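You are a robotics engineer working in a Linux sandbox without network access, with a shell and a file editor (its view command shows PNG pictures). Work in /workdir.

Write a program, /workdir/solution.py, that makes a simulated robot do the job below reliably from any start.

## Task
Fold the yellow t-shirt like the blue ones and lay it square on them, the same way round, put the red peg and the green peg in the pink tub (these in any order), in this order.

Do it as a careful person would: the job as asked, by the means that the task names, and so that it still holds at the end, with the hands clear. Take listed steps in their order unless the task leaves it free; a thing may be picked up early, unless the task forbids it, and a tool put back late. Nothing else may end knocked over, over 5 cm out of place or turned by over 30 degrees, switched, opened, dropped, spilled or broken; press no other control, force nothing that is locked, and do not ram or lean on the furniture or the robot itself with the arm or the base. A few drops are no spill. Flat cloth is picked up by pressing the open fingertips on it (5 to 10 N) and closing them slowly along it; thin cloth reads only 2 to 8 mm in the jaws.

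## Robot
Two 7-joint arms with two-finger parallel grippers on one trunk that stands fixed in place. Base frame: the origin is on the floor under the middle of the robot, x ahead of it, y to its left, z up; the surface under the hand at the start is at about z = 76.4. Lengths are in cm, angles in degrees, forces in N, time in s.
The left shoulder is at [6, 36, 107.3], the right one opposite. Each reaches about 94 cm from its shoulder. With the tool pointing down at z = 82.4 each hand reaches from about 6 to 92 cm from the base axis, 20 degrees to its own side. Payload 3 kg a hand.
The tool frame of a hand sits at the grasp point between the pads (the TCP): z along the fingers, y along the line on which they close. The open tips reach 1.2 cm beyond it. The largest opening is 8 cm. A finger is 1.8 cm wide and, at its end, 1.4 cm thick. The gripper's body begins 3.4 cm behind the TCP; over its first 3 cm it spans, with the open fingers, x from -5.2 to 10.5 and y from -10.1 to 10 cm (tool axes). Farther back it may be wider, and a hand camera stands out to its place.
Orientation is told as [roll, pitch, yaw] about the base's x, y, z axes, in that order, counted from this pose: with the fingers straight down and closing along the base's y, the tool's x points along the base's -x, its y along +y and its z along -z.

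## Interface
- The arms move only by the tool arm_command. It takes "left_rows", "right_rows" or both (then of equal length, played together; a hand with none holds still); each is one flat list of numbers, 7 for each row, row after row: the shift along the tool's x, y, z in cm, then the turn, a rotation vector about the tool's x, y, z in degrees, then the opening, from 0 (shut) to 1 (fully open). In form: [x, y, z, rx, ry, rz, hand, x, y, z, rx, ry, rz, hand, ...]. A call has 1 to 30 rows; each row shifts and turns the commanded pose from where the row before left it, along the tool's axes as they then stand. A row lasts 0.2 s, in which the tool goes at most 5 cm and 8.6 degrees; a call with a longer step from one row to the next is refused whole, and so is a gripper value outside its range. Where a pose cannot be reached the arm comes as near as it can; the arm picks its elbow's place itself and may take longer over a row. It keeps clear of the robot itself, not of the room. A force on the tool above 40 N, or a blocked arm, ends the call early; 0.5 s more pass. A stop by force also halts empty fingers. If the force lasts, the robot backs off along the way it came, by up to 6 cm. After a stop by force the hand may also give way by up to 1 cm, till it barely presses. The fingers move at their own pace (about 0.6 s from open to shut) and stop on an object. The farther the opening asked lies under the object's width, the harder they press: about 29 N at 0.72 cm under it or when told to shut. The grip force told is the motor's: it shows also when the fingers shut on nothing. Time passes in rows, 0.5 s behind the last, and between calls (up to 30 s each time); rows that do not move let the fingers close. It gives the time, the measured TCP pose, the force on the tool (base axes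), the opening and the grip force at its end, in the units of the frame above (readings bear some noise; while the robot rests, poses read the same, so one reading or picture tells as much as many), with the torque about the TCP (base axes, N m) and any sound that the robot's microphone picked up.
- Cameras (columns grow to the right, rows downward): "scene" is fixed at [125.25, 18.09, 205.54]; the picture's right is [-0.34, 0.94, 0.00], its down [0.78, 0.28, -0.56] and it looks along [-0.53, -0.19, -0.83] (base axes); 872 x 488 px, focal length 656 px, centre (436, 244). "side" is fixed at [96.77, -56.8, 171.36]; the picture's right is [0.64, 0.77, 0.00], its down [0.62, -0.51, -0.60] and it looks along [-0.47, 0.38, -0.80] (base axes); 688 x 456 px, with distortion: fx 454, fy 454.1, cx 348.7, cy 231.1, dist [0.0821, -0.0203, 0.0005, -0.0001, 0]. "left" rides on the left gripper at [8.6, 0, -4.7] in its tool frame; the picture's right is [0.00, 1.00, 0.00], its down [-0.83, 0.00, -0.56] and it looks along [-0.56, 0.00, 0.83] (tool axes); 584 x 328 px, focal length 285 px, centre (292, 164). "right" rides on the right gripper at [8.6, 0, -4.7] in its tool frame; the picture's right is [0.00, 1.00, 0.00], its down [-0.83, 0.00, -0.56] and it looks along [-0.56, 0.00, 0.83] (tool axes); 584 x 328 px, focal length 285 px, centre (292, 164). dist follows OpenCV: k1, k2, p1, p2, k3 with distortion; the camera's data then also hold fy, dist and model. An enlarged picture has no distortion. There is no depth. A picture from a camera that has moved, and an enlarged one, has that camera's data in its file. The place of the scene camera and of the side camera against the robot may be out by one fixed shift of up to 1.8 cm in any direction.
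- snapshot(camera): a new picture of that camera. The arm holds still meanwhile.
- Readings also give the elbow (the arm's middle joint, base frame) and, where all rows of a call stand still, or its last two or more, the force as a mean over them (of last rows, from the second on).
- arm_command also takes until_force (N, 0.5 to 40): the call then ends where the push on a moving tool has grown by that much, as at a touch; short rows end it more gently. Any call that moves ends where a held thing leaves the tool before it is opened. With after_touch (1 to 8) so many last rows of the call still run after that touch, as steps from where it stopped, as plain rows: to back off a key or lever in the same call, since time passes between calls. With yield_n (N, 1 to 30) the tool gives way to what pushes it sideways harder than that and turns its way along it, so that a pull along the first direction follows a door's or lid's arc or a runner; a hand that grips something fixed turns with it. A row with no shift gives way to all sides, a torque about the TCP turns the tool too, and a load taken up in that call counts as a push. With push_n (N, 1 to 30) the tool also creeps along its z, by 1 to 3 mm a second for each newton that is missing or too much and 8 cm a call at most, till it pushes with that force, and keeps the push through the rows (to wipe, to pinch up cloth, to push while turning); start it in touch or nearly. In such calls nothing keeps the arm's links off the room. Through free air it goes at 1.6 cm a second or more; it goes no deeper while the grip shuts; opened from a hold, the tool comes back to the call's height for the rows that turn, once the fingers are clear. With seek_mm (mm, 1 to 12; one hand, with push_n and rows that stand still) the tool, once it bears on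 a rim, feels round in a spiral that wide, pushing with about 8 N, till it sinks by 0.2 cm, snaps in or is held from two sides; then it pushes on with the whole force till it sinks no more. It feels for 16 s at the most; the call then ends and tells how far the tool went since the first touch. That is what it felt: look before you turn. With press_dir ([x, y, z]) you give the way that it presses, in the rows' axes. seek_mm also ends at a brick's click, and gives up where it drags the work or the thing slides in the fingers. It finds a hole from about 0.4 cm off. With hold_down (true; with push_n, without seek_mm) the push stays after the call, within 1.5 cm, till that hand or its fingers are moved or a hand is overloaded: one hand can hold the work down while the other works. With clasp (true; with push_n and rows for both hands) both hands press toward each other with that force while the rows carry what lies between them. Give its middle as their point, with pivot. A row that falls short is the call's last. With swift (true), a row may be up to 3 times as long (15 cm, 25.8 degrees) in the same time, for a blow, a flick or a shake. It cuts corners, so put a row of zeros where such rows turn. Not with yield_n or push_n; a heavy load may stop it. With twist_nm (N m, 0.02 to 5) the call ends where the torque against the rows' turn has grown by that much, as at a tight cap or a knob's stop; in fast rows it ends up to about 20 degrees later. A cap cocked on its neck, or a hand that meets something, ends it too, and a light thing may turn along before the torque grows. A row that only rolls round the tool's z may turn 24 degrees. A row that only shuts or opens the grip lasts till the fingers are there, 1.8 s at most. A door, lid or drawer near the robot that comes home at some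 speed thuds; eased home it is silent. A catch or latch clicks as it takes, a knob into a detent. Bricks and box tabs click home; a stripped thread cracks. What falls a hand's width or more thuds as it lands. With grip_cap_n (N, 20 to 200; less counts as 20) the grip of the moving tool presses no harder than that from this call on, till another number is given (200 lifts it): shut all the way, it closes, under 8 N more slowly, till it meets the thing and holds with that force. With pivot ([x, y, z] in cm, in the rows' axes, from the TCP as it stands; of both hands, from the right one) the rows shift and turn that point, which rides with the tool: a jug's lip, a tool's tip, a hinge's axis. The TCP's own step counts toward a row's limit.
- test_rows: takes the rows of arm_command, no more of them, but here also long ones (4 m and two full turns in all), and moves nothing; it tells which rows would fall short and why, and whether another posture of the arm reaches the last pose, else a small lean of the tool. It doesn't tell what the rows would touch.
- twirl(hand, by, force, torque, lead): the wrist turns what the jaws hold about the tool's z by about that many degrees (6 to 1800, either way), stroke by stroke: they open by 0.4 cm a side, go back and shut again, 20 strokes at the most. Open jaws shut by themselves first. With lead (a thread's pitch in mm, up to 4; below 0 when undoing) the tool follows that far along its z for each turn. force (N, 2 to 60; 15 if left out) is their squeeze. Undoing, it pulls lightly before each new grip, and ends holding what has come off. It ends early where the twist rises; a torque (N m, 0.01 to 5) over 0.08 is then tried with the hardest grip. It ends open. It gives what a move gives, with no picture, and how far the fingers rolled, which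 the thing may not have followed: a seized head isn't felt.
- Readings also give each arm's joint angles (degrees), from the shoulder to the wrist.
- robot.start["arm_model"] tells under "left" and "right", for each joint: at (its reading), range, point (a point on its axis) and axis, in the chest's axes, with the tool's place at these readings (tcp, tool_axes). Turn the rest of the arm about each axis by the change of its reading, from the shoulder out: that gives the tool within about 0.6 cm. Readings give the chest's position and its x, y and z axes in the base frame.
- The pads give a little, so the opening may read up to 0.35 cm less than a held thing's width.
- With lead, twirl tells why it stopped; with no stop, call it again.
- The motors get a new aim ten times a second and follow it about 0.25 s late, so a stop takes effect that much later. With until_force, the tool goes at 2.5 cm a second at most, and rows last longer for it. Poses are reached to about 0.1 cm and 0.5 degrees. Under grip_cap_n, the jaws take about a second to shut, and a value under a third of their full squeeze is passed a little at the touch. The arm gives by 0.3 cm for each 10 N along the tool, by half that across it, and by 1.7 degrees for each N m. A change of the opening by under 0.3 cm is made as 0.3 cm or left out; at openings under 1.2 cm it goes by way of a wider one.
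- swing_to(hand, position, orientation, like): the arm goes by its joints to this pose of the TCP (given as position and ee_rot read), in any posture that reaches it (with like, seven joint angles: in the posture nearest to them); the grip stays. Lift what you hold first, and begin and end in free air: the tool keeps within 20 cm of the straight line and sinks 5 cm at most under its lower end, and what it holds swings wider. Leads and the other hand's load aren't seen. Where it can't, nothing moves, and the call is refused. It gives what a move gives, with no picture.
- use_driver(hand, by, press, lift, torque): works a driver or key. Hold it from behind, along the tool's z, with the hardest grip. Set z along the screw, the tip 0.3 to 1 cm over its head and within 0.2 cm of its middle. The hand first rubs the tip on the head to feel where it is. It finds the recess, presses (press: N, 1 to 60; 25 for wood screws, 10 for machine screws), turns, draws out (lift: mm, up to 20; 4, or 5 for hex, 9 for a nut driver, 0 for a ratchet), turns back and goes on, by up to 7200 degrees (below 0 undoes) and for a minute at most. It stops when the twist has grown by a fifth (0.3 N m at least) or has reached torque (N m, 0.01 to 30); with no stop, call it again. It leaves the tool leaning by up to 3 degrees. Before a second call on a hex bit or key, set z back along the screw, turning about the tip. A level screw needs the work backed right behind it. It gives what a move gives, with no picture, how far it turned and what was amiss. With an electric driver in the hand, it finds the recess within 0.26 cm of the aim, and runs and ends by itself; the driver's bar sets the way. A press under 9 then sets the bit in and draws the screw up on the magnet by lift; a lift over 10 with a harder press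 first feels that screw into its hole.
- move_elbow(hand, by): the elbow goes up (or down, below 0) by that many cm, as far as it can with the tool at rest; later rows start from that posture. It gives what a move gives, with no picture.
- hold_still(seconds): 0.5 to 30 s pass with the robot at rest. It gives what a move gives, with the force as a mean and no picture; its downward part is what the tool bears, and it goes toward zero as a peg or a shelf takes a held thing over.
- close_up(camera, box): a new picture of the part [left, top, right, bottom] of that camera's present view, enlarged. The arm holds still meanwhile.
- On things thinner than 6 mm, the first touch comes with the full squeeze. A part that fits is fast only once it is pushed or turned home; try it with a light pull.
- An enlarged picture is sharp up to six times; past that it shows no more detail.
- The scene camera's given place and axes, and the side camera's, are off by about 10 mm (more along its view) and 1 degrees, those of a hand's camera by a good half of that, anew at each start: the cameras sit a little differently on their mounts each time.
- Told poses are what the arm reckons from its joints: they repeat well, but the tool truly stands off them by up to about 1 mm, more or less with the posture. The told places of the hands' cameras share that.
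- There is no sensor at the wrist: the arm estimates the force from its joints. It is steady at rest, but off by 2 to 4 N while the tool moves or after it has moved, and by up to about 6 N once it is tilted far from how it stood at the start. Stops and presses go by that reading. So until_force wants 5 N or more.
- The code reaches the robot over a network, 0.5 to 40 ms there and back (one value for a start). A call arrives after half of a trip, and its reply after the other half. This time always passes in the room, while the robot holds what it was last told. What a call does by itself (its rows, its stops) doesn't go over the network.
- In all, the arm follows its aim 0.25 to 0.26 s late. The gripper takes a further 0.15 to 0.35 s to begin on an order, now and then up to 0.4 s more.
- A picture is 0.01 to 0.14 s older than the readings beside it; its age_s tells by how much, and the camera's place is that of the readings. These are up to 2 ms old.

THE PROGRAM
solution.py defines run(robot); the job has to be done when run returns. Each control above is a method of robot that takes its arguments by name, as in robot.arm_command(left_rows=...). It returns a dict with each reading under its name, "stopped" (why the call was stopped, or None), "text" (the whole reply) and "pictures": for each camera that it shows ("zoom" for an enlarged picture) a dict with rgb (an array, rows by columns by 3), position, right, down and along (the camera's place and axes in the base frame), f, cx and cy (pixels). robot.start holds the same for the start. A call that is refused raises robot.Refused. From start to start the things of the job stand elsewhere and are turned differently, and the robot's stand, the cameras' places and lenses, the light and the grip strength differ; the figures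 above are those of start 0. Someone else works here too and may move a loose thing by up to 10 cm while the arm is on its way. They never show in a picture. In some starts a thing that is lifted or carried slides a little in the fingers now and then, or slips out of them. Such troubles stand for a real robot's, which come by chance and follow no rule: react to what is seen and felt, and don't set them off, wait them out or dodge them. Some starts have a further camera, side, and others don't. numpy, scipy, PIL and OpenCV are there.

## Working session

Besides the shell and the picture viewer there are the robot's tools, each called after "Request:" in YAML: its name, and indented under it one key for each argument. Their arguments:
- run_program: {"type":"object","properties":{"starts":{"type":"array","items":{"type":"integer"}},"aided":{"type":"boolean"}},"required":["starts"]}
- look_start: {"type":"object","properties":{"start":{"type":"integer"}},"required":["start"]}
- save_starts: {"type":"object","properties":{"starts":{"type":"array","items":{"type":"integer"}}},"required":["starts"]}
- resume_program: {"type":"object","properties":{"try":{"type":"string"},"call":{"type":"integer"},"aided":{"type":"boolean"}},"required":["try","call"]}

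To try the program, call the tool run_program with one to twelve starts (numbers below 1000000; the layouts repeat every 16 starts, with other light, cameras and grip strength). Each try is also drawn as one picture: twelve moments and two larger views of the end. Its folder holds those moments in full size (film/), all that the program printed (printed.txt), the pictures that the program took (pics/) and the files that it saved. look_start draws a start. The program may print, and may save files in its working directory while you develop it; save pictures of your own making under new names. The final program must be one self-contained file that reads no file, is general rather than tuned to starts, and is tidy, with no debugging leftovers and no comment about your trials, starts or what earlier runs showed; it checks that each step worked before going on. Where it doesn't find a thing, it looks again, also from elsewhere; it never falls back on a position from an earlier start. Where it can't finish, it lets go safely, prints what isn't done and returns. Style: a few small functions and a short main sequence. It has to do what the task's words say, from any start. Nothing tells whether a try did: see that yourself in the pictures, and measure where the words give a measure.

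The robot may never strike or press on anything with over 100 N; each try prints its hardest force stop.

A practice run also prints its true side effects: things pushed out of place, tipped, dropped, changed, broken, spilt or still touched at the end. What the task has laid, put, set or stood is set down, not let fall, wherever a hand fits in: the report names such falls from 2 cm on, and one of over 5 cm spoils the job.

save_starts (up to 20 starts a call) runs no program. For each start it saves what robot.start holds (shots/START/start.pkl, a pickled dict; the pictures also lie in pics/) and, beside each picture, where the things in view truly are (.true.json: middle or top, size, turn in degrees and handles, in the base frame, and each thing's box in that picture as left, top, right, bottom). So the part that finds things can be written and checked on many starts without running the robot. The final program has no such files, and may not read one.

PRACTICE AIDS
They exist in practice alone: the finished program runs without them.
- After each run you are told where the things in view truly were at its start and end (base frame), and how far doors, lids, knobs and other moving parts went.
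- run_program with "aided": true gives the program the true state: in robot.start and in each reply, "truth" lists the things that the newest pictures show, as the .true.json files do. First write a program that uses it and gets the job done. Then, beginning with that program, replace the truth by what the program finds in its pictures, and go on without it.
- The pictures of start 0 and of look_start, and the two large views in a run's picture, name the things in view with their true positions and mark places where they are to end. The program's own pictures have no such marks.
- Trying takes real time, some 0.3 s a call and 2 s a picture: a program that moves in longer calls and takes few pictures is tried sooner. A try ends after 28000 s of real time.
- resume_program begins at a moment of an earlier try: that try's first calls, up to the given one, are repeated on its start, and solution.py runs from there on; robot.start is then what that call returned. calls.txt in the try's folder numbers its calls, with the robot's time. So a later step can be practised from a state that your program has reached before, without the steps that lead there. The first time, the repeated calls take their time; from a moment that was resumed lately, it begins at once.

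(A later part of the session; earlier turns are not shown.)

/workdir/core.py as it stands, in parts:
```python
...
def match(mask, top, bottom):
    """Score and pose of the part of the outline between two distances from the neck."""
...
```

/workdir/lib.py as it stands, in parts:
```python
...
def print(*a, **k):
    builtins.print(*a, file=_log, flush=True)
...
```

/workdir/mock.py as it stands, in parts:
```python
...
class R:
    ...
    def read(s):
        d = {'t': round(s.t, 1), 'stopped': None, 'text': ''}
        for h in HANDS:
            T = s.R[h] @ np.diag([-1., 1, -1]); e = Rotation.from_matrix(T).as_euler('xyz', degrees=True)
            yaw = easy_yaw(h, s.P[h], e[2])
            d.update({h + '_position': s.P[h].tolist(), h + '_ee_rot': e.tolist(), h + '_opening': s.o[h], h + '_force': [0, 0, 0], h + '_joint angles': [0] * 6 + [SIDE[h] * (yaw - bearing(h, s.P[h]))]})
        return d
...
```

```bash
cd /workdir && cat src/d_pegs.py; cat dev.py; cat build.py; cat digest.py; cat show.sh; cat big.py; cat sheet.py; cat mont.py; cat x2.py
```

```text
# ---------------------------------------------------------------- pegs

def peg_grasps(room, hand, mask, gap):
    """Paths to grasps across the peg whose fingers keep clear of its neighbours, the plainest first."""
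    middle, angle, _, _ = rectangle(mask)
    floor = sample(room.heights["board"], middle)[0]
    options = product((0, 15, -15, 30, -30, 45, -45), (0, 12, -12, 24, -24, 34, -34), (0, 1, -1), (0, 180))
    for skew, lean, shift, flip in sorted(options, key=lambda o: abs(o[0]) + abs(o[1]) + 12 * abs(o[2])):
        yaw = easy_yaw(hand, middle, angle + flip + skew)
        grasp = pose(middle + shift * toward(angle), floor + TIP + 0.2, yaw, lean * toward(yaw))
        fingers = [grasp[:2] + along * toward(yaw) + side * (gap / 2 + out) * toward(yaw + 90)
                   for along, out, side in product((-0.9, 0.9), (0, 1.4), (1, -1))]
        if room.height(fingers, but=("board",)).max() < 0.5:
            yield route(hand, grasp, hover=2)


def take_peg(arms, room, name):
    """Pick the peg up; gives the hand, its grasp, and the way from there to the peg's middle along its yaw."""
    place = room.pegs.get(name, room.tub)
    rgb, mask = find(arms, name, lambda rgb: peg(rgb, name, place), place, 26, 1.8)
    room.pegs[name] = centre(mask)
    room.heights.pop(name, None)
    dev.log("   peg", name, rectangle(mask)); dev.show("peg", rgb, mask)  # dev
    for gap, hand in product((4, 2.9), by_distance(room.tub)):
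        paths = choose(arms, room, {hand: peg_grasps(room, hand, mask, gap)})
        if paths:
            break
    else:
        raise Trouble(f"the {name} cannot be reached")
    grasp = paths[hand][-1]
    approach(arms, paths, gap)
    arms.touch(hand, drawn_back(grasp, -1.2))
    arms.jaws([hand], 0)
    grasp = arms.pose(hand)
    arms.follow([{hand: drawn_back(grasp, 6), "step": 2.5}])
    if not 0.7 < arms.opening(hand) < 2.6:
        raise Trouble(f"the {name} is not in the fingers")
    return hand, grasp, (rectangle(mask)[0] - grasp[:2]) @ toward(grasp[3])


def set_in_tub(arms, room, hand, grasp, offset):
    """Lower the held peg into the tub until it touches, across a peg that already lies there; else put it back."""
    slope = grasp[4:] @ toward(grasp[3])

    def paths():
        for share, yaw in product((1, 0.5, 0), sorted(range(-180, 180, 10), key=lambda yaw: -abs(wrap(yaw - room.last_peg, 180)))):
            lean = share * np.clip(slope, -12, 12) * toward(yaw)
            low = eased(hand, pose(room.tub - offset * toward(yaw), TUB_FLOOR + TIP + 0.2, easy_yaw(hand, room.tub, yaw), lean), True)
            if abs(wrap(yaw - room.last_peg, 180)) > 45 or not share:
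                yield [eased(hand, raised(arms.pose(hand), 13)), eased(hand, raised(low, 12)), raised(low, 8), low]

    chosen = choose(arms, room, {hand: paths()})
    if chosen:
        *way, low = chosen[hand]
        arms.follow([{hand: p} for p in way])
        arms.touch(hand, raised(low, TUB_FLOOR + TIP - 0.2))
        if arms.pose(hand)[2] < TABLE + TUB_RIM + 0.6 + abs(slope - low[4:] @ toward(low[3])) / 20:
            arms.release([hand], arms.opening(hand) + 1)
            room.last_peg = low[3]
            return
        arms.follow([{hand: p} for p in way[::-1]])
    arms.follow([{hand: drawn_back(grasp, 6)}, {hand: drawn_back(grasp, 0.2), "step": 1.5}])
    arms.release([hand], arms.opening(hand) + 1)


def pegs_in_tub(arms, room):
    """Look into the tub; gives the names of the pegs seen in it."""
    rgb, tub = find(arms, "pink tub", pink, room.pile if room.tub is None else room.tub, 26, TUB_RIM)
    room.tub = centre(tub)
    room.note("tub", tub, TUB_RIM, 0.25)
    inside = norm(GRID - room.tub, axis=-1) < 3.8
    masks = {"red peg": coloured(rgb, 4, 11, 0.45), "green peg": rgb[..., 1] > rgb[..., 0]}
    areas = {name: (mask & inside).sum() * CELL ** 2 for name, mask in masks.items()}
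    dev.log("   tub", room.tub, rectangle(tub), areas)  # dev
    dev.show("tub", rgb, tub)  # dev
    return [name for name in PEGS if areas[name] > 1]


def stow_pegs(arms, room):
    for attempt in range(10):
        stowed = pegs_in_tub(arms, room)
        left = [name for name in PEGS if name not in stowed]
        if not left:
            return
        try:
            set_in_tub(arms, room, *take_peg(arms, room, left[attempt // 3 % len(left)]))
        except Trouble as trouble:
            dev.log("TROUBLE", trouble)  # dev
            let_go(arms, room)
    raise Trouble("a peg would not go into the tub")


# ---------------------------------------------------------------- the job

def let_go(arms, room):
    """Bring down whatever the hands hold, open them and lift them clear."""
    holding = [hand for hand in HANDS if arms.grip[hand] == 0 and arms.opening(hand) >= 0.1]
    low = {}
    for hand in holding:
        p = arms.pose(hand)
        low[hand] = drawn_back(p, -max(0, min(room.clearance(p) - 2, p[2] - TABLE - room.height(p)[0] - 3)))
    if low:
        arms.move([low])
    arms.release(HANDS, 3.2)


def run(robot):
    robot = dev.Spy(robot)  # dev
    arms, room = Arms(robot), Room()
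    steps = [("finding the things", survey), ("folding the t-shirt onto the pile", fold_shirt), ("putting the pegs in the tub", stow_pegs)]
    try:
        while steps:
            if dev.late(): return  # dev
            steps[0][1](arms, room)
            steps.pop(0)
    except (Trouble, robot.Refused) as trouble:
        print(f"Not done: {', '.join(name for name, _ in steps)} ({trouble}).")
        dev.log("NOT DONE", trouble)  # dev
        let_go(arms, room)
    arms.move([arms.rise(), {hand: parked(hand) for hand in HANDS}])
"""Practice harness: logs calls and the truth, saves debug pictures."""
import glob, os, re, time, builtins, json, cv2, numpy as np
np.set_printoptions(precision=1, suppress=True)
T0 = time.time()
LIMIT = 2500
def log(*a, **k):
    with open('log.txt', 'a') as f: builtins.print(*a, file=f)
def start_no():
    m = re.search(r'start(\d+)', os.getcwd()); return int(m.group(1)) if m else 0
def late(): return time.time() - T0 > LIMIT
count = [0]
def save(name, rgb):
    count[0] += 1; log(f'   [d{count[0]:02d}_{name}]'); cv2.imwrite(f'd{count[0]:02d}_{name}.png', np.ascontiguousarray(rgb[:, :, ::-1]))
def cell(xy): return np.round((np.asarray(xy) - (10, -110)) / .25).astype(int)
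def show(name, rgb, mask=None, polys=(), pts=(), whole=False):
    im = rgb.copy()
    np.savez_compressed(f'm{count[0] + 1:02d}_{name}.npz', mask=mask)
    cv2.imwrite(f'p{count[0] + 1:02d}_{name}.png', rgb[:, :, ::-1])
    cv2.drawContours(im, cv2.findContours(mask.astype(np.uint8), 0, 1)[0], -1, (0, 255, 0), 1)
    for p in polys: cv2.polylines(im, [cell(p)[:, ::-1].astype(np.int32)], True, (0, 0, 255), 1)
    for p in pts: cv2.circle(im, tuple(int(v) for v in cell(p[:2])[::-1]), 3, (255, 0, 0), -1)
    if not whole and mask.any():
        lo, hi = np.argwhere(mask).min(0), np.argwhere(mask).max(0); r, c = (lo + hi) // 2
        k = 2 if max(hi - lo) < 105 else 1
        im = np.pad(im, ((150, 150), (150, 150), (0, 0)))[r + 150 - 110 // k:r + 150 + 110 // k, c + 150 - 130 // k:c + 150 + 130 // k]
        im = cv2.resize(im, (260, 220), interpolation=cv2.INTER_CUBIC)
    save(name, im)
def scene(arms): arms.robot.snapshot(camera='scene')
class Late(Exception): pass
class Spy:
    def __init__(s, robot):
        s.r = robot; s.start = robot.start; s.Refused = robot.Refused; s.n = 0; s.truth = robot.start.get('truth')
    def __getattr__(s, name):
        def call(**kw):
            if os.path.exists('/workdir/STOP'): raise Late()
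            r = getattr(s.r, name)(**kw); s.n += 1
            if name in ('snapshot', 'close_up'):
                s.truth = r.get('truth') or s.truth
                y = [t for t in r.get('truth') or [] if t['name'] == 'yellow t-shirt']
                log(f'#{s.n} {name} {kw}', *([y[0]['own_corners'], y[0]['neck'], y[0]['lies_open'], y[0]['top_z']] if y else []))
                if r.get('truth'): json.dump(r['truth'], open(f'truth{s.n:03d}.json', 'w'))
            elif name == 'test_rows':
                if 'short' in r['text']: log(f'#{s.n} test', r['text'][:170].replace('\n', ' '))
            elif 't' in r:
                hs = [h for h in ('left', 'right') if h + '_rows' in kw or kw.get('hand') == h]
                log(f"#{s.n} t={r['t']} real {time.time() - T0:.0f}", *[f"{h[0]}{len(kw.get(h + '_rows', [])) // 7}: {np.array(r[h+'_position'])} {np.round(r[h+'_ee_rot'])} F{np.array(r[h+'_force'])} o{r[h+'_opening']}" for h in hs], {k: v for k, v in kw.items() if 'rows' not in k} or '', r['stopped'] or '', *[l for l in re.sub(r'(left|right) joints allow[^]]*]', '', r['text']).split('\n') if (':' not in l[:24] or 'sound' in l or 'short' in l) and l.strip() and 'joints allow' not in l])
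            return r
        return call
why = []
def restore(S, robot, run):
    """Arms and Room for a resumed try."""
    import pickle, ast
    arms = S['Arms'](robot); k = start_no(); text = open(f'/workdir/runs/{run}_start{k}/log.txt').read()
    for hand, m in zip(('left', 'right'), re.findall(r'calib (\[.*?\])', text)): arms.mount[hand] = np.array(ast.literal_eval(m))
    f = f'/workdir/cache/room{k}.pkl'
    if not os.path.exists(f):
        S['calibrate'] = lambda *a: None
        room = S['Room'](); S['survey'](arms, room); pickle.dump(room.__dict__, open(f, 'wb'))
    room = S['Room'](); room.__dict__.update(pickle.load(open(f, 'rb'))); room.held = []
    return arms, room
def zoom(arms, name, xyz, cams=('scene', 'side'), half=34):
    for cam in cams:
        if cam == 'side' and not glob.glob(f'/workdir/runs/*_start{start_no()}/pics/000_side.png'): continue
        if cam not in CAMS: CAMS[cam] = arms.robot.snapshot(camera=cam)['pictures'][cam]
        p = CAMS[cam]; r = np.array(xyz) - p['position']; z = r @ p['along']; u, v = p['cx'] + p['f'] * (r @ p['right']) / z, p['cy'] + p['f'] * (r @ p['down']) / z
        w = half * p['f'] / z; H, W = p['rgb'].shape[:2]
        u, v = np.clip(u, w, W - w), np.clip(v, .8 * w, H - .8 * w)
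        im = arms.robot.close_up(camera=cam, box=[int(u - w), int(v - .8 * w), int(u + w), int(v + .8 * w)])['pictures']['zoom']['rgb']
        count[0] += 1; cv2.imwrite(f'z{count[0]:02d}_{name}_{cam}.png', im[:, :, ::-1])
CAMS = {}
P = {}
def next_params():
    q = json.load(open('/workdir/queue.json')); P.update(q.pop(0)); json.dump(q, open('/workdir/queue.json', 'w')); log('PARAMS', P)
def watch(arms, onward, steps):
    done = 0
    for k in P['watch']:
        arms.follow([{**leg, 'step': step} for leg, step in zip(onward[done:k], steps[done:k])]); done = k
        zoom(arms, f'leg{k}', np.mean([p[:3] for p in onward[k - 1].values()], 0) - (0, 0, 8), half=24)
    return onward[done:], steps[done:]
import sys, glob, re
src = ''.join(open(f).read() for f in sorted(glob.glob('/workdir/src/[a-z]_*.py')))
if len(sys.argv) > 1 and sys.argv[1] == 'final':
    src = ''.join(l for l in src.splitlines(True) if not l.rstrip().endswith('# dev'))
    assert 'dev.' not in src
elif len(sys.argv) > 1:
    src += '\n\n' + open(sys.argv[1]).read()
open('/workdir/solution.py', 'w').write(src); compile(src, 'solution.py', 'exec'); print(len(src.splitlines()), 'lines')
import sys,glob,re
run=sys.argv[1]; verbose=len(sys.argv)>2
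for d in sorted(glob.glob(f'runs/{run}_*'), key=lambda d:int(d.split('start')[1])):
    out=[]; extra=[]; real=0
    for l in open(d+'/log.txt'):
        m=re.match(r'\s+\[d\d+_(\w+)\]',l)
        if m and m[1] not in ('survey','cut','tub'): out.append(m[1])
        if 'MISSED' in l: out.append('miss')
        if l.startswith('TROUBLE'): out.append('!'+l[8:].strip()[-28:]+'!')
        if 'out of reach, appr' in l: out.append('short')
        if re.search(r'left the|slipped|out of the',l): out.append('SLIP')
        if l.startswith('   no plan'): out.append('np')
        m=re.search(r'real (\d+)',l); real=m[1] if m else real
        if l.startswith('   strip') or l.startswith('   stacked'): extra.append(re.sub(r'(\.\d)\d+',r'\1',l.split(' pile ')[0].rstrip()).replace(', ',' '))
    s=' '.join(out); s=re.sub(r'(np ?)+',lambda m:f'np{m[0].count("np")} ',s)
    print(d.split('start')[1],real,s)
    if verbose: print('\n'.join(extra))
#!/bin/bash
# show.sh RUN K : log digest and one picture
d=runs/$1_start$2
grep -v "close_up\|test \|\[d0" $d/log.txt | grep "PARAMS\|push_n\|strip\|stacked\|plan\|snapshot.*\[\[\|TROUBLE\|MISS\|packet" | sed 's/real [0-9]*//; s/F\[[^]]*\]//g; s/\(\.[0-9][0-9]\)[0-9]*/\1/g' | cut -c1-200 | uniq | tail -${3:-14}
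python3 - $1 $2 <<'P'
import sys,glob,cv2,subprocess,numpy as np
from mont import mont
r,k=sys.argv[1:3]; d=f'runs/{r}_start{k}'
ns=[f.split('/p')[-1][:2] for f in sorted(glob.glob(d+'/p[0-9]*.png'))][1:]
ims=[]
if ns:
    subprocess.run(['python3','big.py',r,str(len(ns)),f'{k}:'+','.join(ns)]); im=cv2.imread('v/m.png'); ims=[im[:,408*i:408*i+408] for i in range(len(ns))]
mont(ims+sorted(glob.glob(d+'/z*.png')),'v/m.png',min(4,len(ims)+len(glob.glob(d+'/z*.png'))) if len(ims)+len(glob.glob(d+'/z*.png'))!=6 else 3,380)
P
import sys,glob,cv2,numpy as np,re
from mont import mont
# big.py RUN cols k:n,n k:n ...  (raw plan views, 2x)
run,cols=sys.argv[1],int(sys.argv[2]); ims=[]
for a in sys.argv[3:]:
    k,ns=a.split(':')
    for n in ns.split(','):
        d=glob.glob(f'runs/{run}_start{k}')[0]
        fs=glob.glob(f'{d}/p{int(n):02d}_*.png') if n.isdigit() else sorted(glob.glob(f'{d}/p*_{n}.png'))[-1:]
        for f in fs:
            m=np.load(f.replace('/p','/m').replace('.png','.npz'))['mask']
            im=cv2.imread(f); lo,hi=np.argwhere(m).min(0),np.argwhere(m).max(0); r,c=(lo+hi)//2+150
            z=2 if max(hi-lo)>125 else 3
            im=np.pad(im,((150,150),(150,150),(0,0)))[r-168//z:r+168//z,c-204//z:c+204//z]
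            im=np.clip(im*(170/np.percentile(im[...,2],60)),0,255).astype(np.uint8)
            im=cv2.resize(im,None,fx=z,fy=z,interpolation=cv2.INTER_CUBIC); cv2.putText(im,f'{k} '+f.split('/p')[-1][:-4],(3,16),0,.6,(255,255,255),2); ims.append(im)
mont(ims,'v/m.png',cols,408)
import sys, glob, cv2, re, os, numpy as np
from mont import mont
# sheet.py RUN width cols [starts|all] [pattern] ; drops repeats of the same look
run, w, cols = sys.argv[1], int(sys.argv[2]), int(sys.argv[3])
want = sys.argv[4].split(',') if len(sys.argv) > 4 and sys.argv[4] != 'all' else None
pat = sys.argv[5] if len(sys.argv) > 5 else '.'
ims = []
for d in sorted(glob.glob(f'/workdir/runs/{run}_*'), key=lambda d: int(re.search(r'start(\d+)', d).group(1))):
    k = re.search(r'start(\d+)', d).group(1); last = None
    if want and k not in want: continue
    for f in sorted(glob.glob(d + '/d[0-9]*.png'), key=lambda f: int(re.search(r'/d(\d+)_', f).group(1))):
        if not re.search(pat, f.split('/')[-1]): continue
        raw = os.path.getsize(d + '/p' + f.split('/')[-1][1:])
        if raw == last: ims.pop()
        last = raw
        im = cv2.imread(f); im = cv2.resize(im, (w, im.shape[0] * w // im.shape[1]), interpolation=cv2.INTER_AREA)
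        t = k + ' ' + f.split('/')[-1][1:-4]
        cv2.putText(im, t, (2, 12), 0, .45, (0, 0, 0), 3, cv2.LINE_AA); cv2.putText(im, t, (2, 12), 0, .45, (255, 255, 255), 1, cv2.LINE_AA); ims.append(im)
mont(ims, '/workdir/v/m.png', cols, w)
import cv2, sys, numpy as np
def mont(files, out, cols=2, w=None, label=True):
    ims=[cv2.imread(f) if isinstance(f,str) else f for f in files]
    w=w or max(i.shape[1] for i in ims)
    ims=[cv2.resize(i,(w,int(i.shape[0]*w/i.shape[1])),interpolation=cv2.INTER_AREA if i.shape[1]>w else cv2.INTER_CUBIC) for i in ims]
    if label:
        for i,f in zip(ims,files):
            if isinstance(f,str): cv2.putText(i,f.split('/')[-1][:-4],(3,14),0,.5,(255,255,255),1,cv2.LINE_AA)
    rows=[]
    for k in range(0,len(ims),cols):
        r=ims[k:k+cols]; h=max(i.shape[0] for i in r)
        row=np.zeros((h,w*cols,3),np.uint8)
        for j,i in enumerate(r): row[:i.shape[0],j*w:(j+1)*w]=i
        rows.append(row)
    cv2.imwrite(out,np.vstack(rows))
if __name__=='__main__':
    mont(sys.argv[3:],'/workdir/v/m.png',int(sys.argv[1]),int(sys.argv[2]))
def run(robot):
    robot = dev.Spy(robot); dev.next_params()
    arms, room = dev.restore(globals(), robot, dev.P.get('run', '014'))
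    check_stack(arms, room, fold_onto_pile(arms, room, *fold_sides(arms, room, *spread(arms, room, lane_middle(room)))))
```

```bash
cd /workdir && python3 digest.py 022 v && python3 big.py 022 4 16:first,strip 21:first,strip 24:first,strip 17:first,strip 20:first,strip 31:first,strip
```

```text
16 2660 trail trail tips SLIP trail trail tips tips side side first strip SLIP stacked
   strip [73.2  6.8 57.3  1. ] [[9.9 9.9 9.3 9.3 8.5] [-9.6 -10.1 -10.1 -9.0 -8.2]] print [ 3.3 -0.4] len 43.6
   stacked [[10.7 10.9 10.9 10.8 10.6 10.5 10.2 10.1 10.1] [-9.3 -10.8 -11.5 -11.5 -11.3 -10.7 -10.4 -10.1 -10.0]] down 0.7 23.5 print [3.9 0. ]
17 2129 trail trail tips side side first SLIP strip stacked peg peg
   strip [60.8 16.2 60.9  1. ] [[8.5 8.2 8.2 8.2 8.2] [-7.9 -8.3 -8.4 -8.5 -8.3]] print [0.4 0.3] len 43.7
   stacked [[9.1 9.4 9.2 9.0 8.9 8.5 8.5 8.4 8.6] [-8.9 -8.7 -8.7 -8.6 -8.6 -8.7 -8.8 -9.0 -9.0]] down 1.2 23.3 print [-0.   1.3]
18 2668 trail trail tips trail tips np22 trail tips SLIP side first strip stacked
   strip [62.6 13.9 59.5  1. ] [[8.9 8.6 8.5 8.6 8.6] [-8.3 -8.4 -9.0 -9.0 -8.5]] print [0.3 0. ] len 44.0
   stacked [[10.5 11.0 11.0 10.8 10.2 9.8 9.5 9.2 9.2] [-10.0 -9.8 -9.8 -9.2 -9.2 -9.0 -9.0 -9.0 -8.8]] down 0.3 23.3 print [0.5 0.7]
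19 2598 trail trail tips !pose is now the measured one! trail trail tips trail trail trail trail !e t-shirt would not lie flat!

20 2101 trail trail tips SLIP side side SLIP first strip stacked peg peg
   strip [66.4 21.  60.2  1. ] [[8.2 8.2 8.4 8.5 8.6] [-7.8 -8.4 -8.9 -8.6 -8.2]] print [-0.2  1.2] len 44.5
   stacked [[8.8 8.8 8.5 8.5 8.2 8.2 8.2 8.2 8.5] [-9.2 -9.5 -9.5 -9.5 -9.5 -9.5 -9.3 -9.0 -8.8]] down 0.8 23.5 print [-1.2  2.4]
21 2141 trail trail tips side side first strip stacked peg peg
   strip [58.4 20.1 60.9  1. ] [[8.3 9.1 10.1 10.3 9.1] [-8.6 -9.6 -9.8 -9.8 -9.3]] print [2.5 0. ] len 43.3
   stacked [[10.2 10.2 10.3 10.0 9.9 9.9 9.7 9.8 9.8] [-10.4 -11.1 -11.0 -11.0 -11.1 -11.1 -10.8 -10.3 -10.0]] down 0.4 23.6 print [2.  0.6]
23 2673 trail trail tips trail trail tips np21 tips trail tips np1 trail trail !e t-shirt would not lie flat!

24 2078 trail trail tips side side first strip stacked peg peg
   strip [67.9 17.  58.7  1. ] [[9.1 9.0 8.7 8.9 8.2] [-9.0 -9.5 -9.4 -8.5 -7.7]] print [ 2.9 -1.1] len 43.5
   stacked [[10.4 10.4 10.4 10.4 10.4 10.1 9.6 9.4 8.9] [-9.1 -10.1 -10.6 -10.6 -10.4 -10.1 -9.9 -9.9 -9.4]] down 0.5 23.8 print [ 3.1 -0. ]
27 2531 trail trail trail tips SLIP trail tips side SLIP first strip stacked peg peg
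   strip [72.1 15.8 58.4  1. ] [[8.8 8.9 8.9 8.8 8.4] [-7.9 -9.5 -9.6 -8.7 -8.2]] print [1.5 0.5] len 43.7
   stacked [[9.6 10.0 10.0 9.9 9.8 9.4 9.3 9.2 9.1] [-10.0 -10.1 -10.1 -9.7 -9.6 -9.5 -9.6 -9.9 -9.4]] down 0.5 23.2 print [1.2 1.2]
28 2580 trail trail tips side side first strip short short short short short short !a pose was out of reach! short trail short trail tips !e t-shirt would not lie flat!
   strip [77.2 10.5 59.6  1. ] [[8.8 8.7 8.9 8.7 8.8] [-8.4 -8.9 -9.3 -8.8 -8.5]] print [1.5 0.3] len 43.5
29 2561 trail SLIP !pose is now the measured one! SLIP trail trail tips tips side side SLIP !pose is now the measured one! SLIP trail trail trail !e t-shirt would not lie flat!

31 2071 trail trail tips side side first strip SLIP stacked peg peg
   strip [72.  15.6 59.6  1. ] [[8.4 8.1 8.1 8.2 8.0] [-7.7 -8.3 -8.6 -8.1 -8.1]] print [1.  0.6] len 43.8
   stacked [[9.6 9.6 9.4 9.1 8.9 8.6 8.4 8.4 8.4] [-7.9 -8.4 -8.6 -8.6 -8.6 -8.6 -8.4 -8.4 -8.4]] down 0.2 22.7 print [1.  1.3]
```

View /workdir/v/m.png

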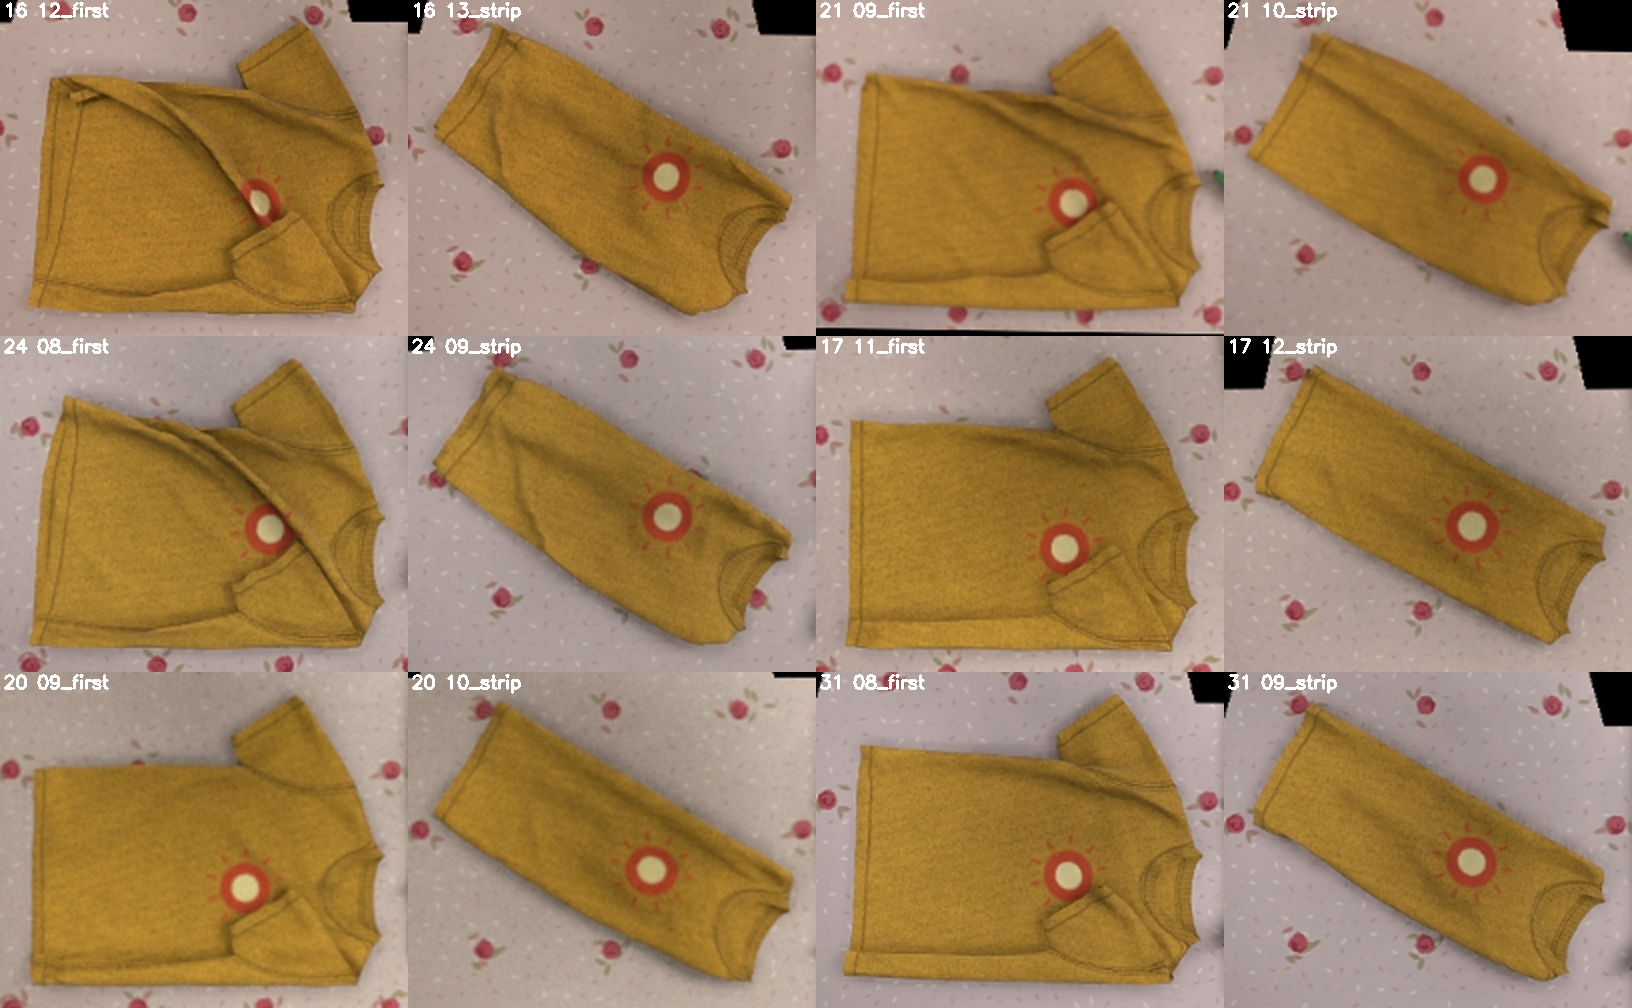

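```bash
cd /workdir && python3 sheet.py 022 260 6 21,24,17,31,20 'trail|tips|side|first'
```

```text
(no output)
```

View /workdir/v/m.png

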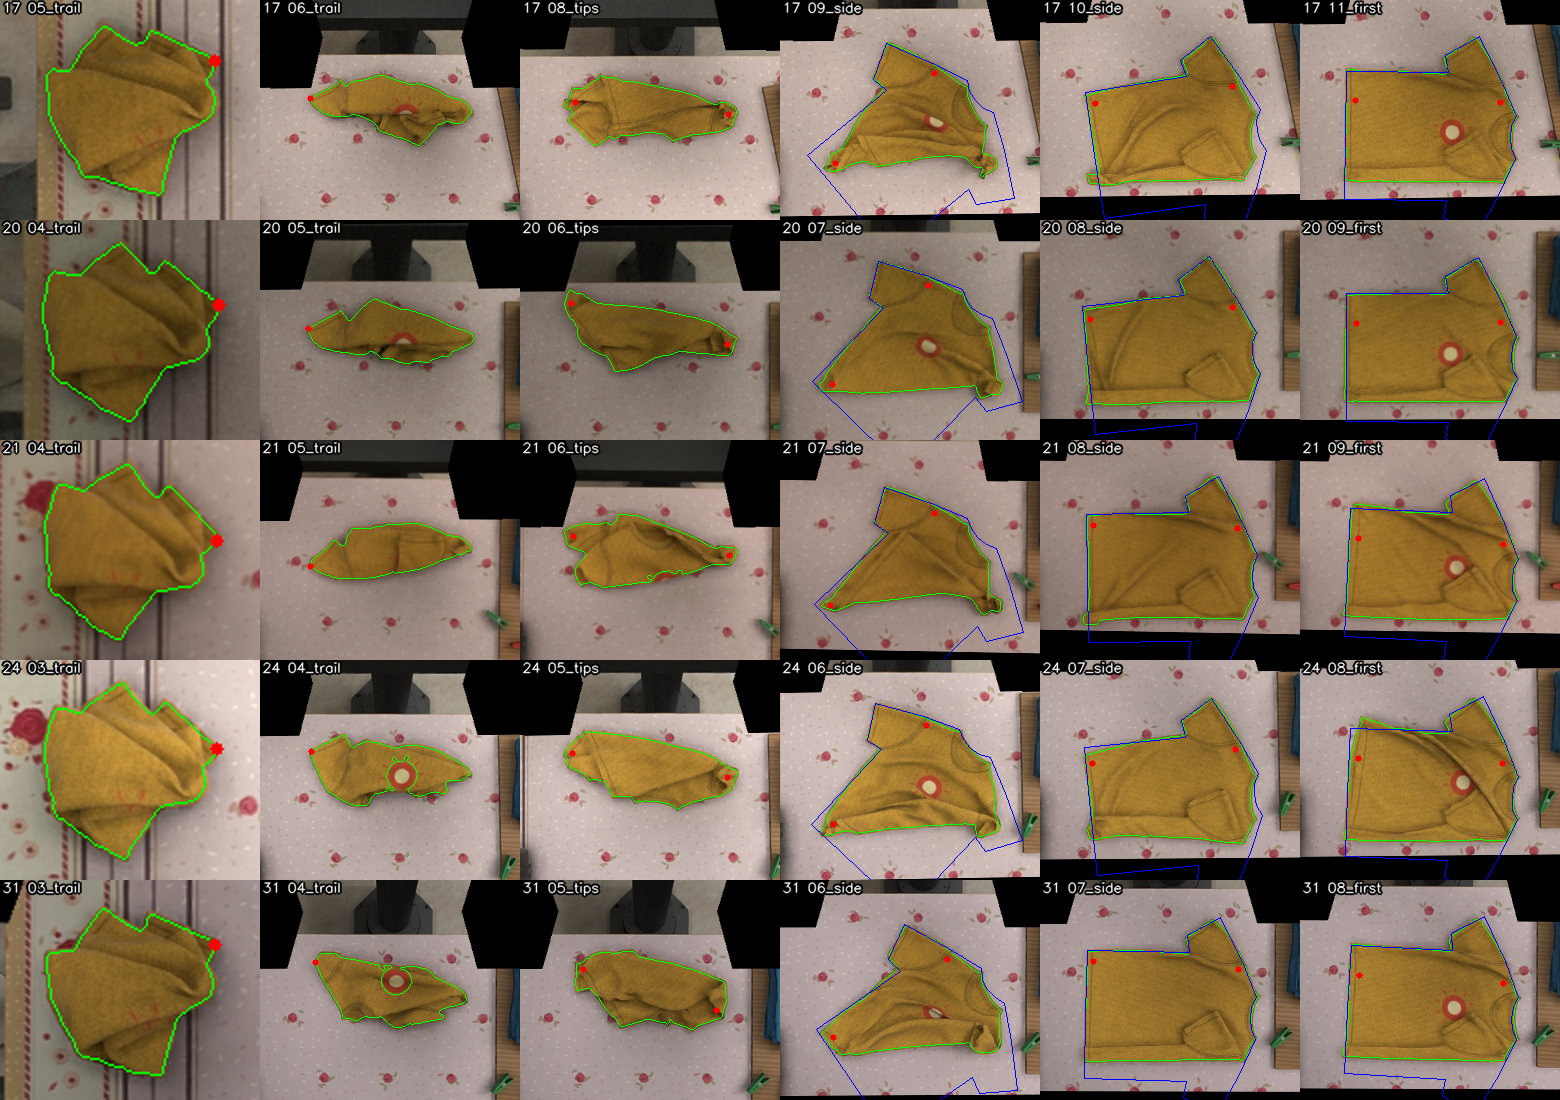

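```bash
cd /workdir && cat > pin.py <<'E'
import sys,glob,re
run=sys.argv[1]
for d in sorted(glob.glob(f'runs/{run}_*'), key=lambda d:int(d.split('start')[1])):
    out=[]; last=None; L=open(d+'/log.txt').read().split('\n')
    for i,l in enumerate(L):
        m=re.match(r'\s+\[d(\d+)_(\w+)\]',l)
        if m: last=m[2]
        if 'push_n' in l:
            o=re.findall(r' o([\d.]+)',l)
            nxt=[x for x in L[i+1:i+4] if x.startswith('#') and ' t=' in x][:1]
            o2=re.findall(r' o([\d.]+)',nxt[0]) if nxt else ''
            out.append(f"{last}:{'/'.join(o)}>{'/'.join(o2)}")
    print(d.split('start')[1],' '.join(out))
E
python3 pin.py 022; grep -n "SLIP\|left the\|slipped\|out of the" runs/022_start20/log.txt | cut -c1-400
```

```text
16 trail:0.48>0.41 trail:0.48>0.46 tips:0.5/0.55>0.19/0.31 trail:0.43>0.43 trail:0.36>0.36 tips:0.53/0.36>0.5/0.36 tips:0.41/0.34>0.38/0.31 side:0.31/0.26>0.31/0.26 side:0.26/0.31>0.26/0.22 first:0.41/0.29>0.38/0.26 strip:1.2/0.65>0.74/0.65
17 trail:0.34>0.25 trail:0.5>0.31 tips:0.74/0.37>0.71/0.34 side:0.37/0.5>0.37/0.47 side:0.34/0.22>0.34/0.22 first:0.47/0.62>0.34/0.31 strip:0.74/0.81>0.71/0.78
18 trail:0.4>0.31 trail:0.68>0.68 tips:0.78/0.37>0.74/0.37 trail:0.47>0.43 tips:0.31/0.71>0.31/0.71 trail:0.28>0.28 tips:0.81/0.9>0.43/0.28 side:0.25/0.62>0.25/0.47 first:0.53/0.5>0.53/0.47 strip:0.68/0.71>0.65/0.65
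19 trail:0.15>0.11 trail:0.49>0.46 tips:0.53/0.46>0.46/0.42 trail:0.42>0.38 trail:0.72>0.68 tips:0.87/0.72>0.87/0.68 trail:0.57>0.53 trail:0.42>0.38 trail:0.53>0.53 trail:0.57>0.53
20 trail:0.27>0.22 trail:0.31>0.31 tips:0.92/0.82>0.7/0.41 side:0.37/0.41>0.37/0.37 side:0.48/0.48>0.32/0.24 first:0.48/0.42>0.44/0.41 strip:0.77/0.87>0.73/0.82
21 trail:0.38>0.3 trail:0.49>0.46 tips:0.91/0.34>0.91/0.34 side:0.42/0.46>0.42/0.46 side:0.42/0.42>0.42/0.42 first:0.61/0.34>0.53/0.34 strip:0.84/0.72>0.76/0.68
23 trail:0.32>0.25 trail:0.65>0.65 tips:0.22/0.36>0.22/0.32 trail:0.43>0.43 trail:0.47>0.47 tips:0.36/0.32>0.36/0.32 trail:0.47>0.43 tips:0.29/0.36>0.29/0.36 trail:0.29>0.29 trail:0.25>0.22
24 trail:0.47>0.23 trail:0.35>0.33 tips:0.68/0.6>0.65/0.55 side:0.45/0.4>0.3/0.3 side:0.33/0.5>0.33/0.23 first:0.38/0.25>0.38/0.25 strip:0.68/0.82>0.65/0.78
27 trail:0.3>0.26 trail:0.81>0.74 trail:0.3>0.3 tips:0.67/0.52>0.67/0.3 trail:0.44>0.41 tips:0.41/0.44>0.37/0.3 side:0.41/0.55>0.41/0.33 first:0.37/0.33>0.37/0.33 strip:0.7/0.74>0.67/0.67
28 trail:0.53>0.25 trail:0.69>0.64 tips:0.64/0.48>0.53/0.48 side:0.35/0.3>0.35/0.3 side:0.35/0.53>0.35/0.3 first:0.62/0.35>0.37/0.35 strip:0.85/0.64>0.83/0.6 trail:0.46>0.18 trail:0.32>0.32 tips:0.57/0.51>0.25/0.25
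29 trail:0.2>0.0 trail:0.62>0.39 trail:0.46>0.43 tips:0.42/0.52>0.39/0.43 tips:0.35/0.34>0.34/0.33 side:0.32/0.44>0.31/0.42 side:0.44/0.49>0.0/0.49 trail:0.69>0.63 trail:0.65>0.6 trail:0.33>0.3
31 trail:0.24>0.22 trail:0.73>0.65 tips:0.43/0.43>0.43/0.38 side:0.27/0.35>0.27/0.35 side:0.27/0.3>0.27/0.3 first:0.54/0.35>0.46/0.35 strip:0.7/0.73>0.7/0.65
56:#45 t=105.8 real 638 l17: [47.2 17.3 78.3] [   0.   -0. -105.] F[ 0.6 -0.2  1.1] o0.92 r17: [ 37.  -21.3  77.9] [-0.  0. 75.] F[-1.1  1.3  4. ] o0.82 {'push_n': 8} stopped in row 15 (left hand): the held thing left the tool; the commanded pose is now the measured one stopped in row 15 (left hand): the held thing left the tool; the commanded pose is now the measured one
81:#66 t=166.5 real 1188 l17: [56.  15.2 77.9] [  0.  -0. -85.] F[-1.4 -0.5  0.6] o0.48 r17: [ 59.1 -20.2  77.9] [-0.  0. 95.] F[-0.8 -0.2  3. ] o0.48 {'push_n': 8} stopped in row 16 (right hand): the held thing left the tool; the commanded pose is now the measured one stopped in row 16 (right hand): the held thing left the tool; the commanded pose is now the measured one
```

```bash
cd /workdir && python3 big.py 022 4 16:10,11,12 24:6,7,8 21:7,8,9 27:side,first 18:side,first 28:side,first 29:side; ls runs/022_start24/pics | head -80 | tr '\n' ' '
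```

```text
000_left.json 000_left.png 000_right.json 000_right.png 000_scene.json 000_scene.png 000_side.json 000_side.png 003_left.json 003_left.png 005_left.json 005_left.png 006_right.json 006_right.png 009_left.json 009_left.png 010_right.json 010_right.png 012_left.json 012_left.png 013_right.json 013_right.png 015_left.json 015_left.png 016_right.json 016_right.png 019_left.json 019_left.png 021_right.json 021_right.png 024_right.json 024_right.png 034_scene.json 034_scene.png 039_right.json 039_right.png 046_scene.json 046_scene.png 051_right.json 051_right.png 062_scene.json 062_scene.png 068_right.json 068_right.png 077_scene.json 077_scene.png 081_right.json 081_right.png 089_scene.json 089_scene.png 093_right.json 093_right.png 101_scene.json 101_scene.png 105_left.json 105_left.png 107_right.json 107_right.png 115_scene.json 115_scene.png 119_left.json 119_left.png 120_scene.json 120_scene.png 121_zoom.json 121_zoom.png 122_side.json 122_side.png 123_zoom.json 123_zoom.png 125_left.json 125_left.png 127_left.json 127_left.png 143_left.json 143_left.png 145_left.json 145_left.png 160_left.json 160_left.png 
```

View /workdir/v/m.png

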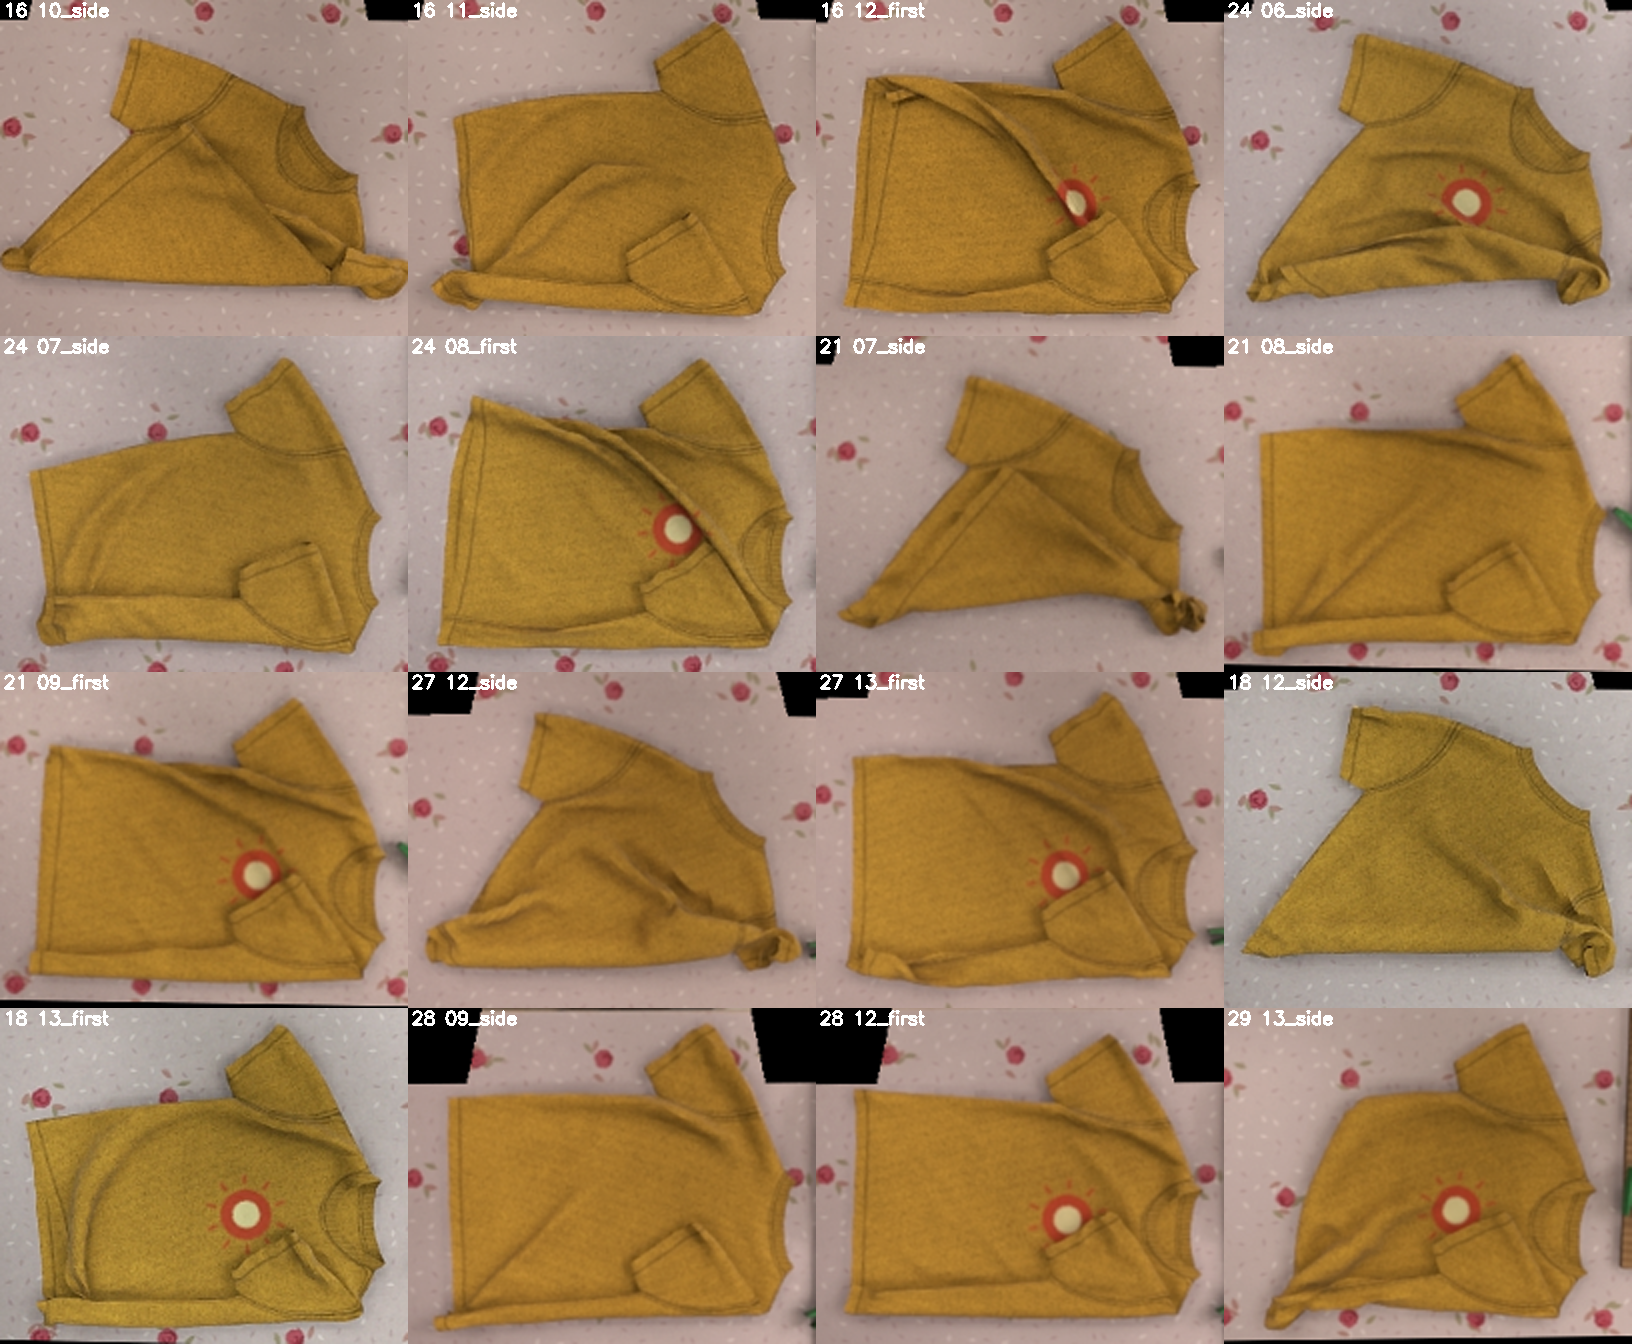

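```bash
cd /workdir && python3 sheet.py 022 230 7 19,23,29,16,18,27 'trail|tips|side|first'
```

```text
(no output)
```

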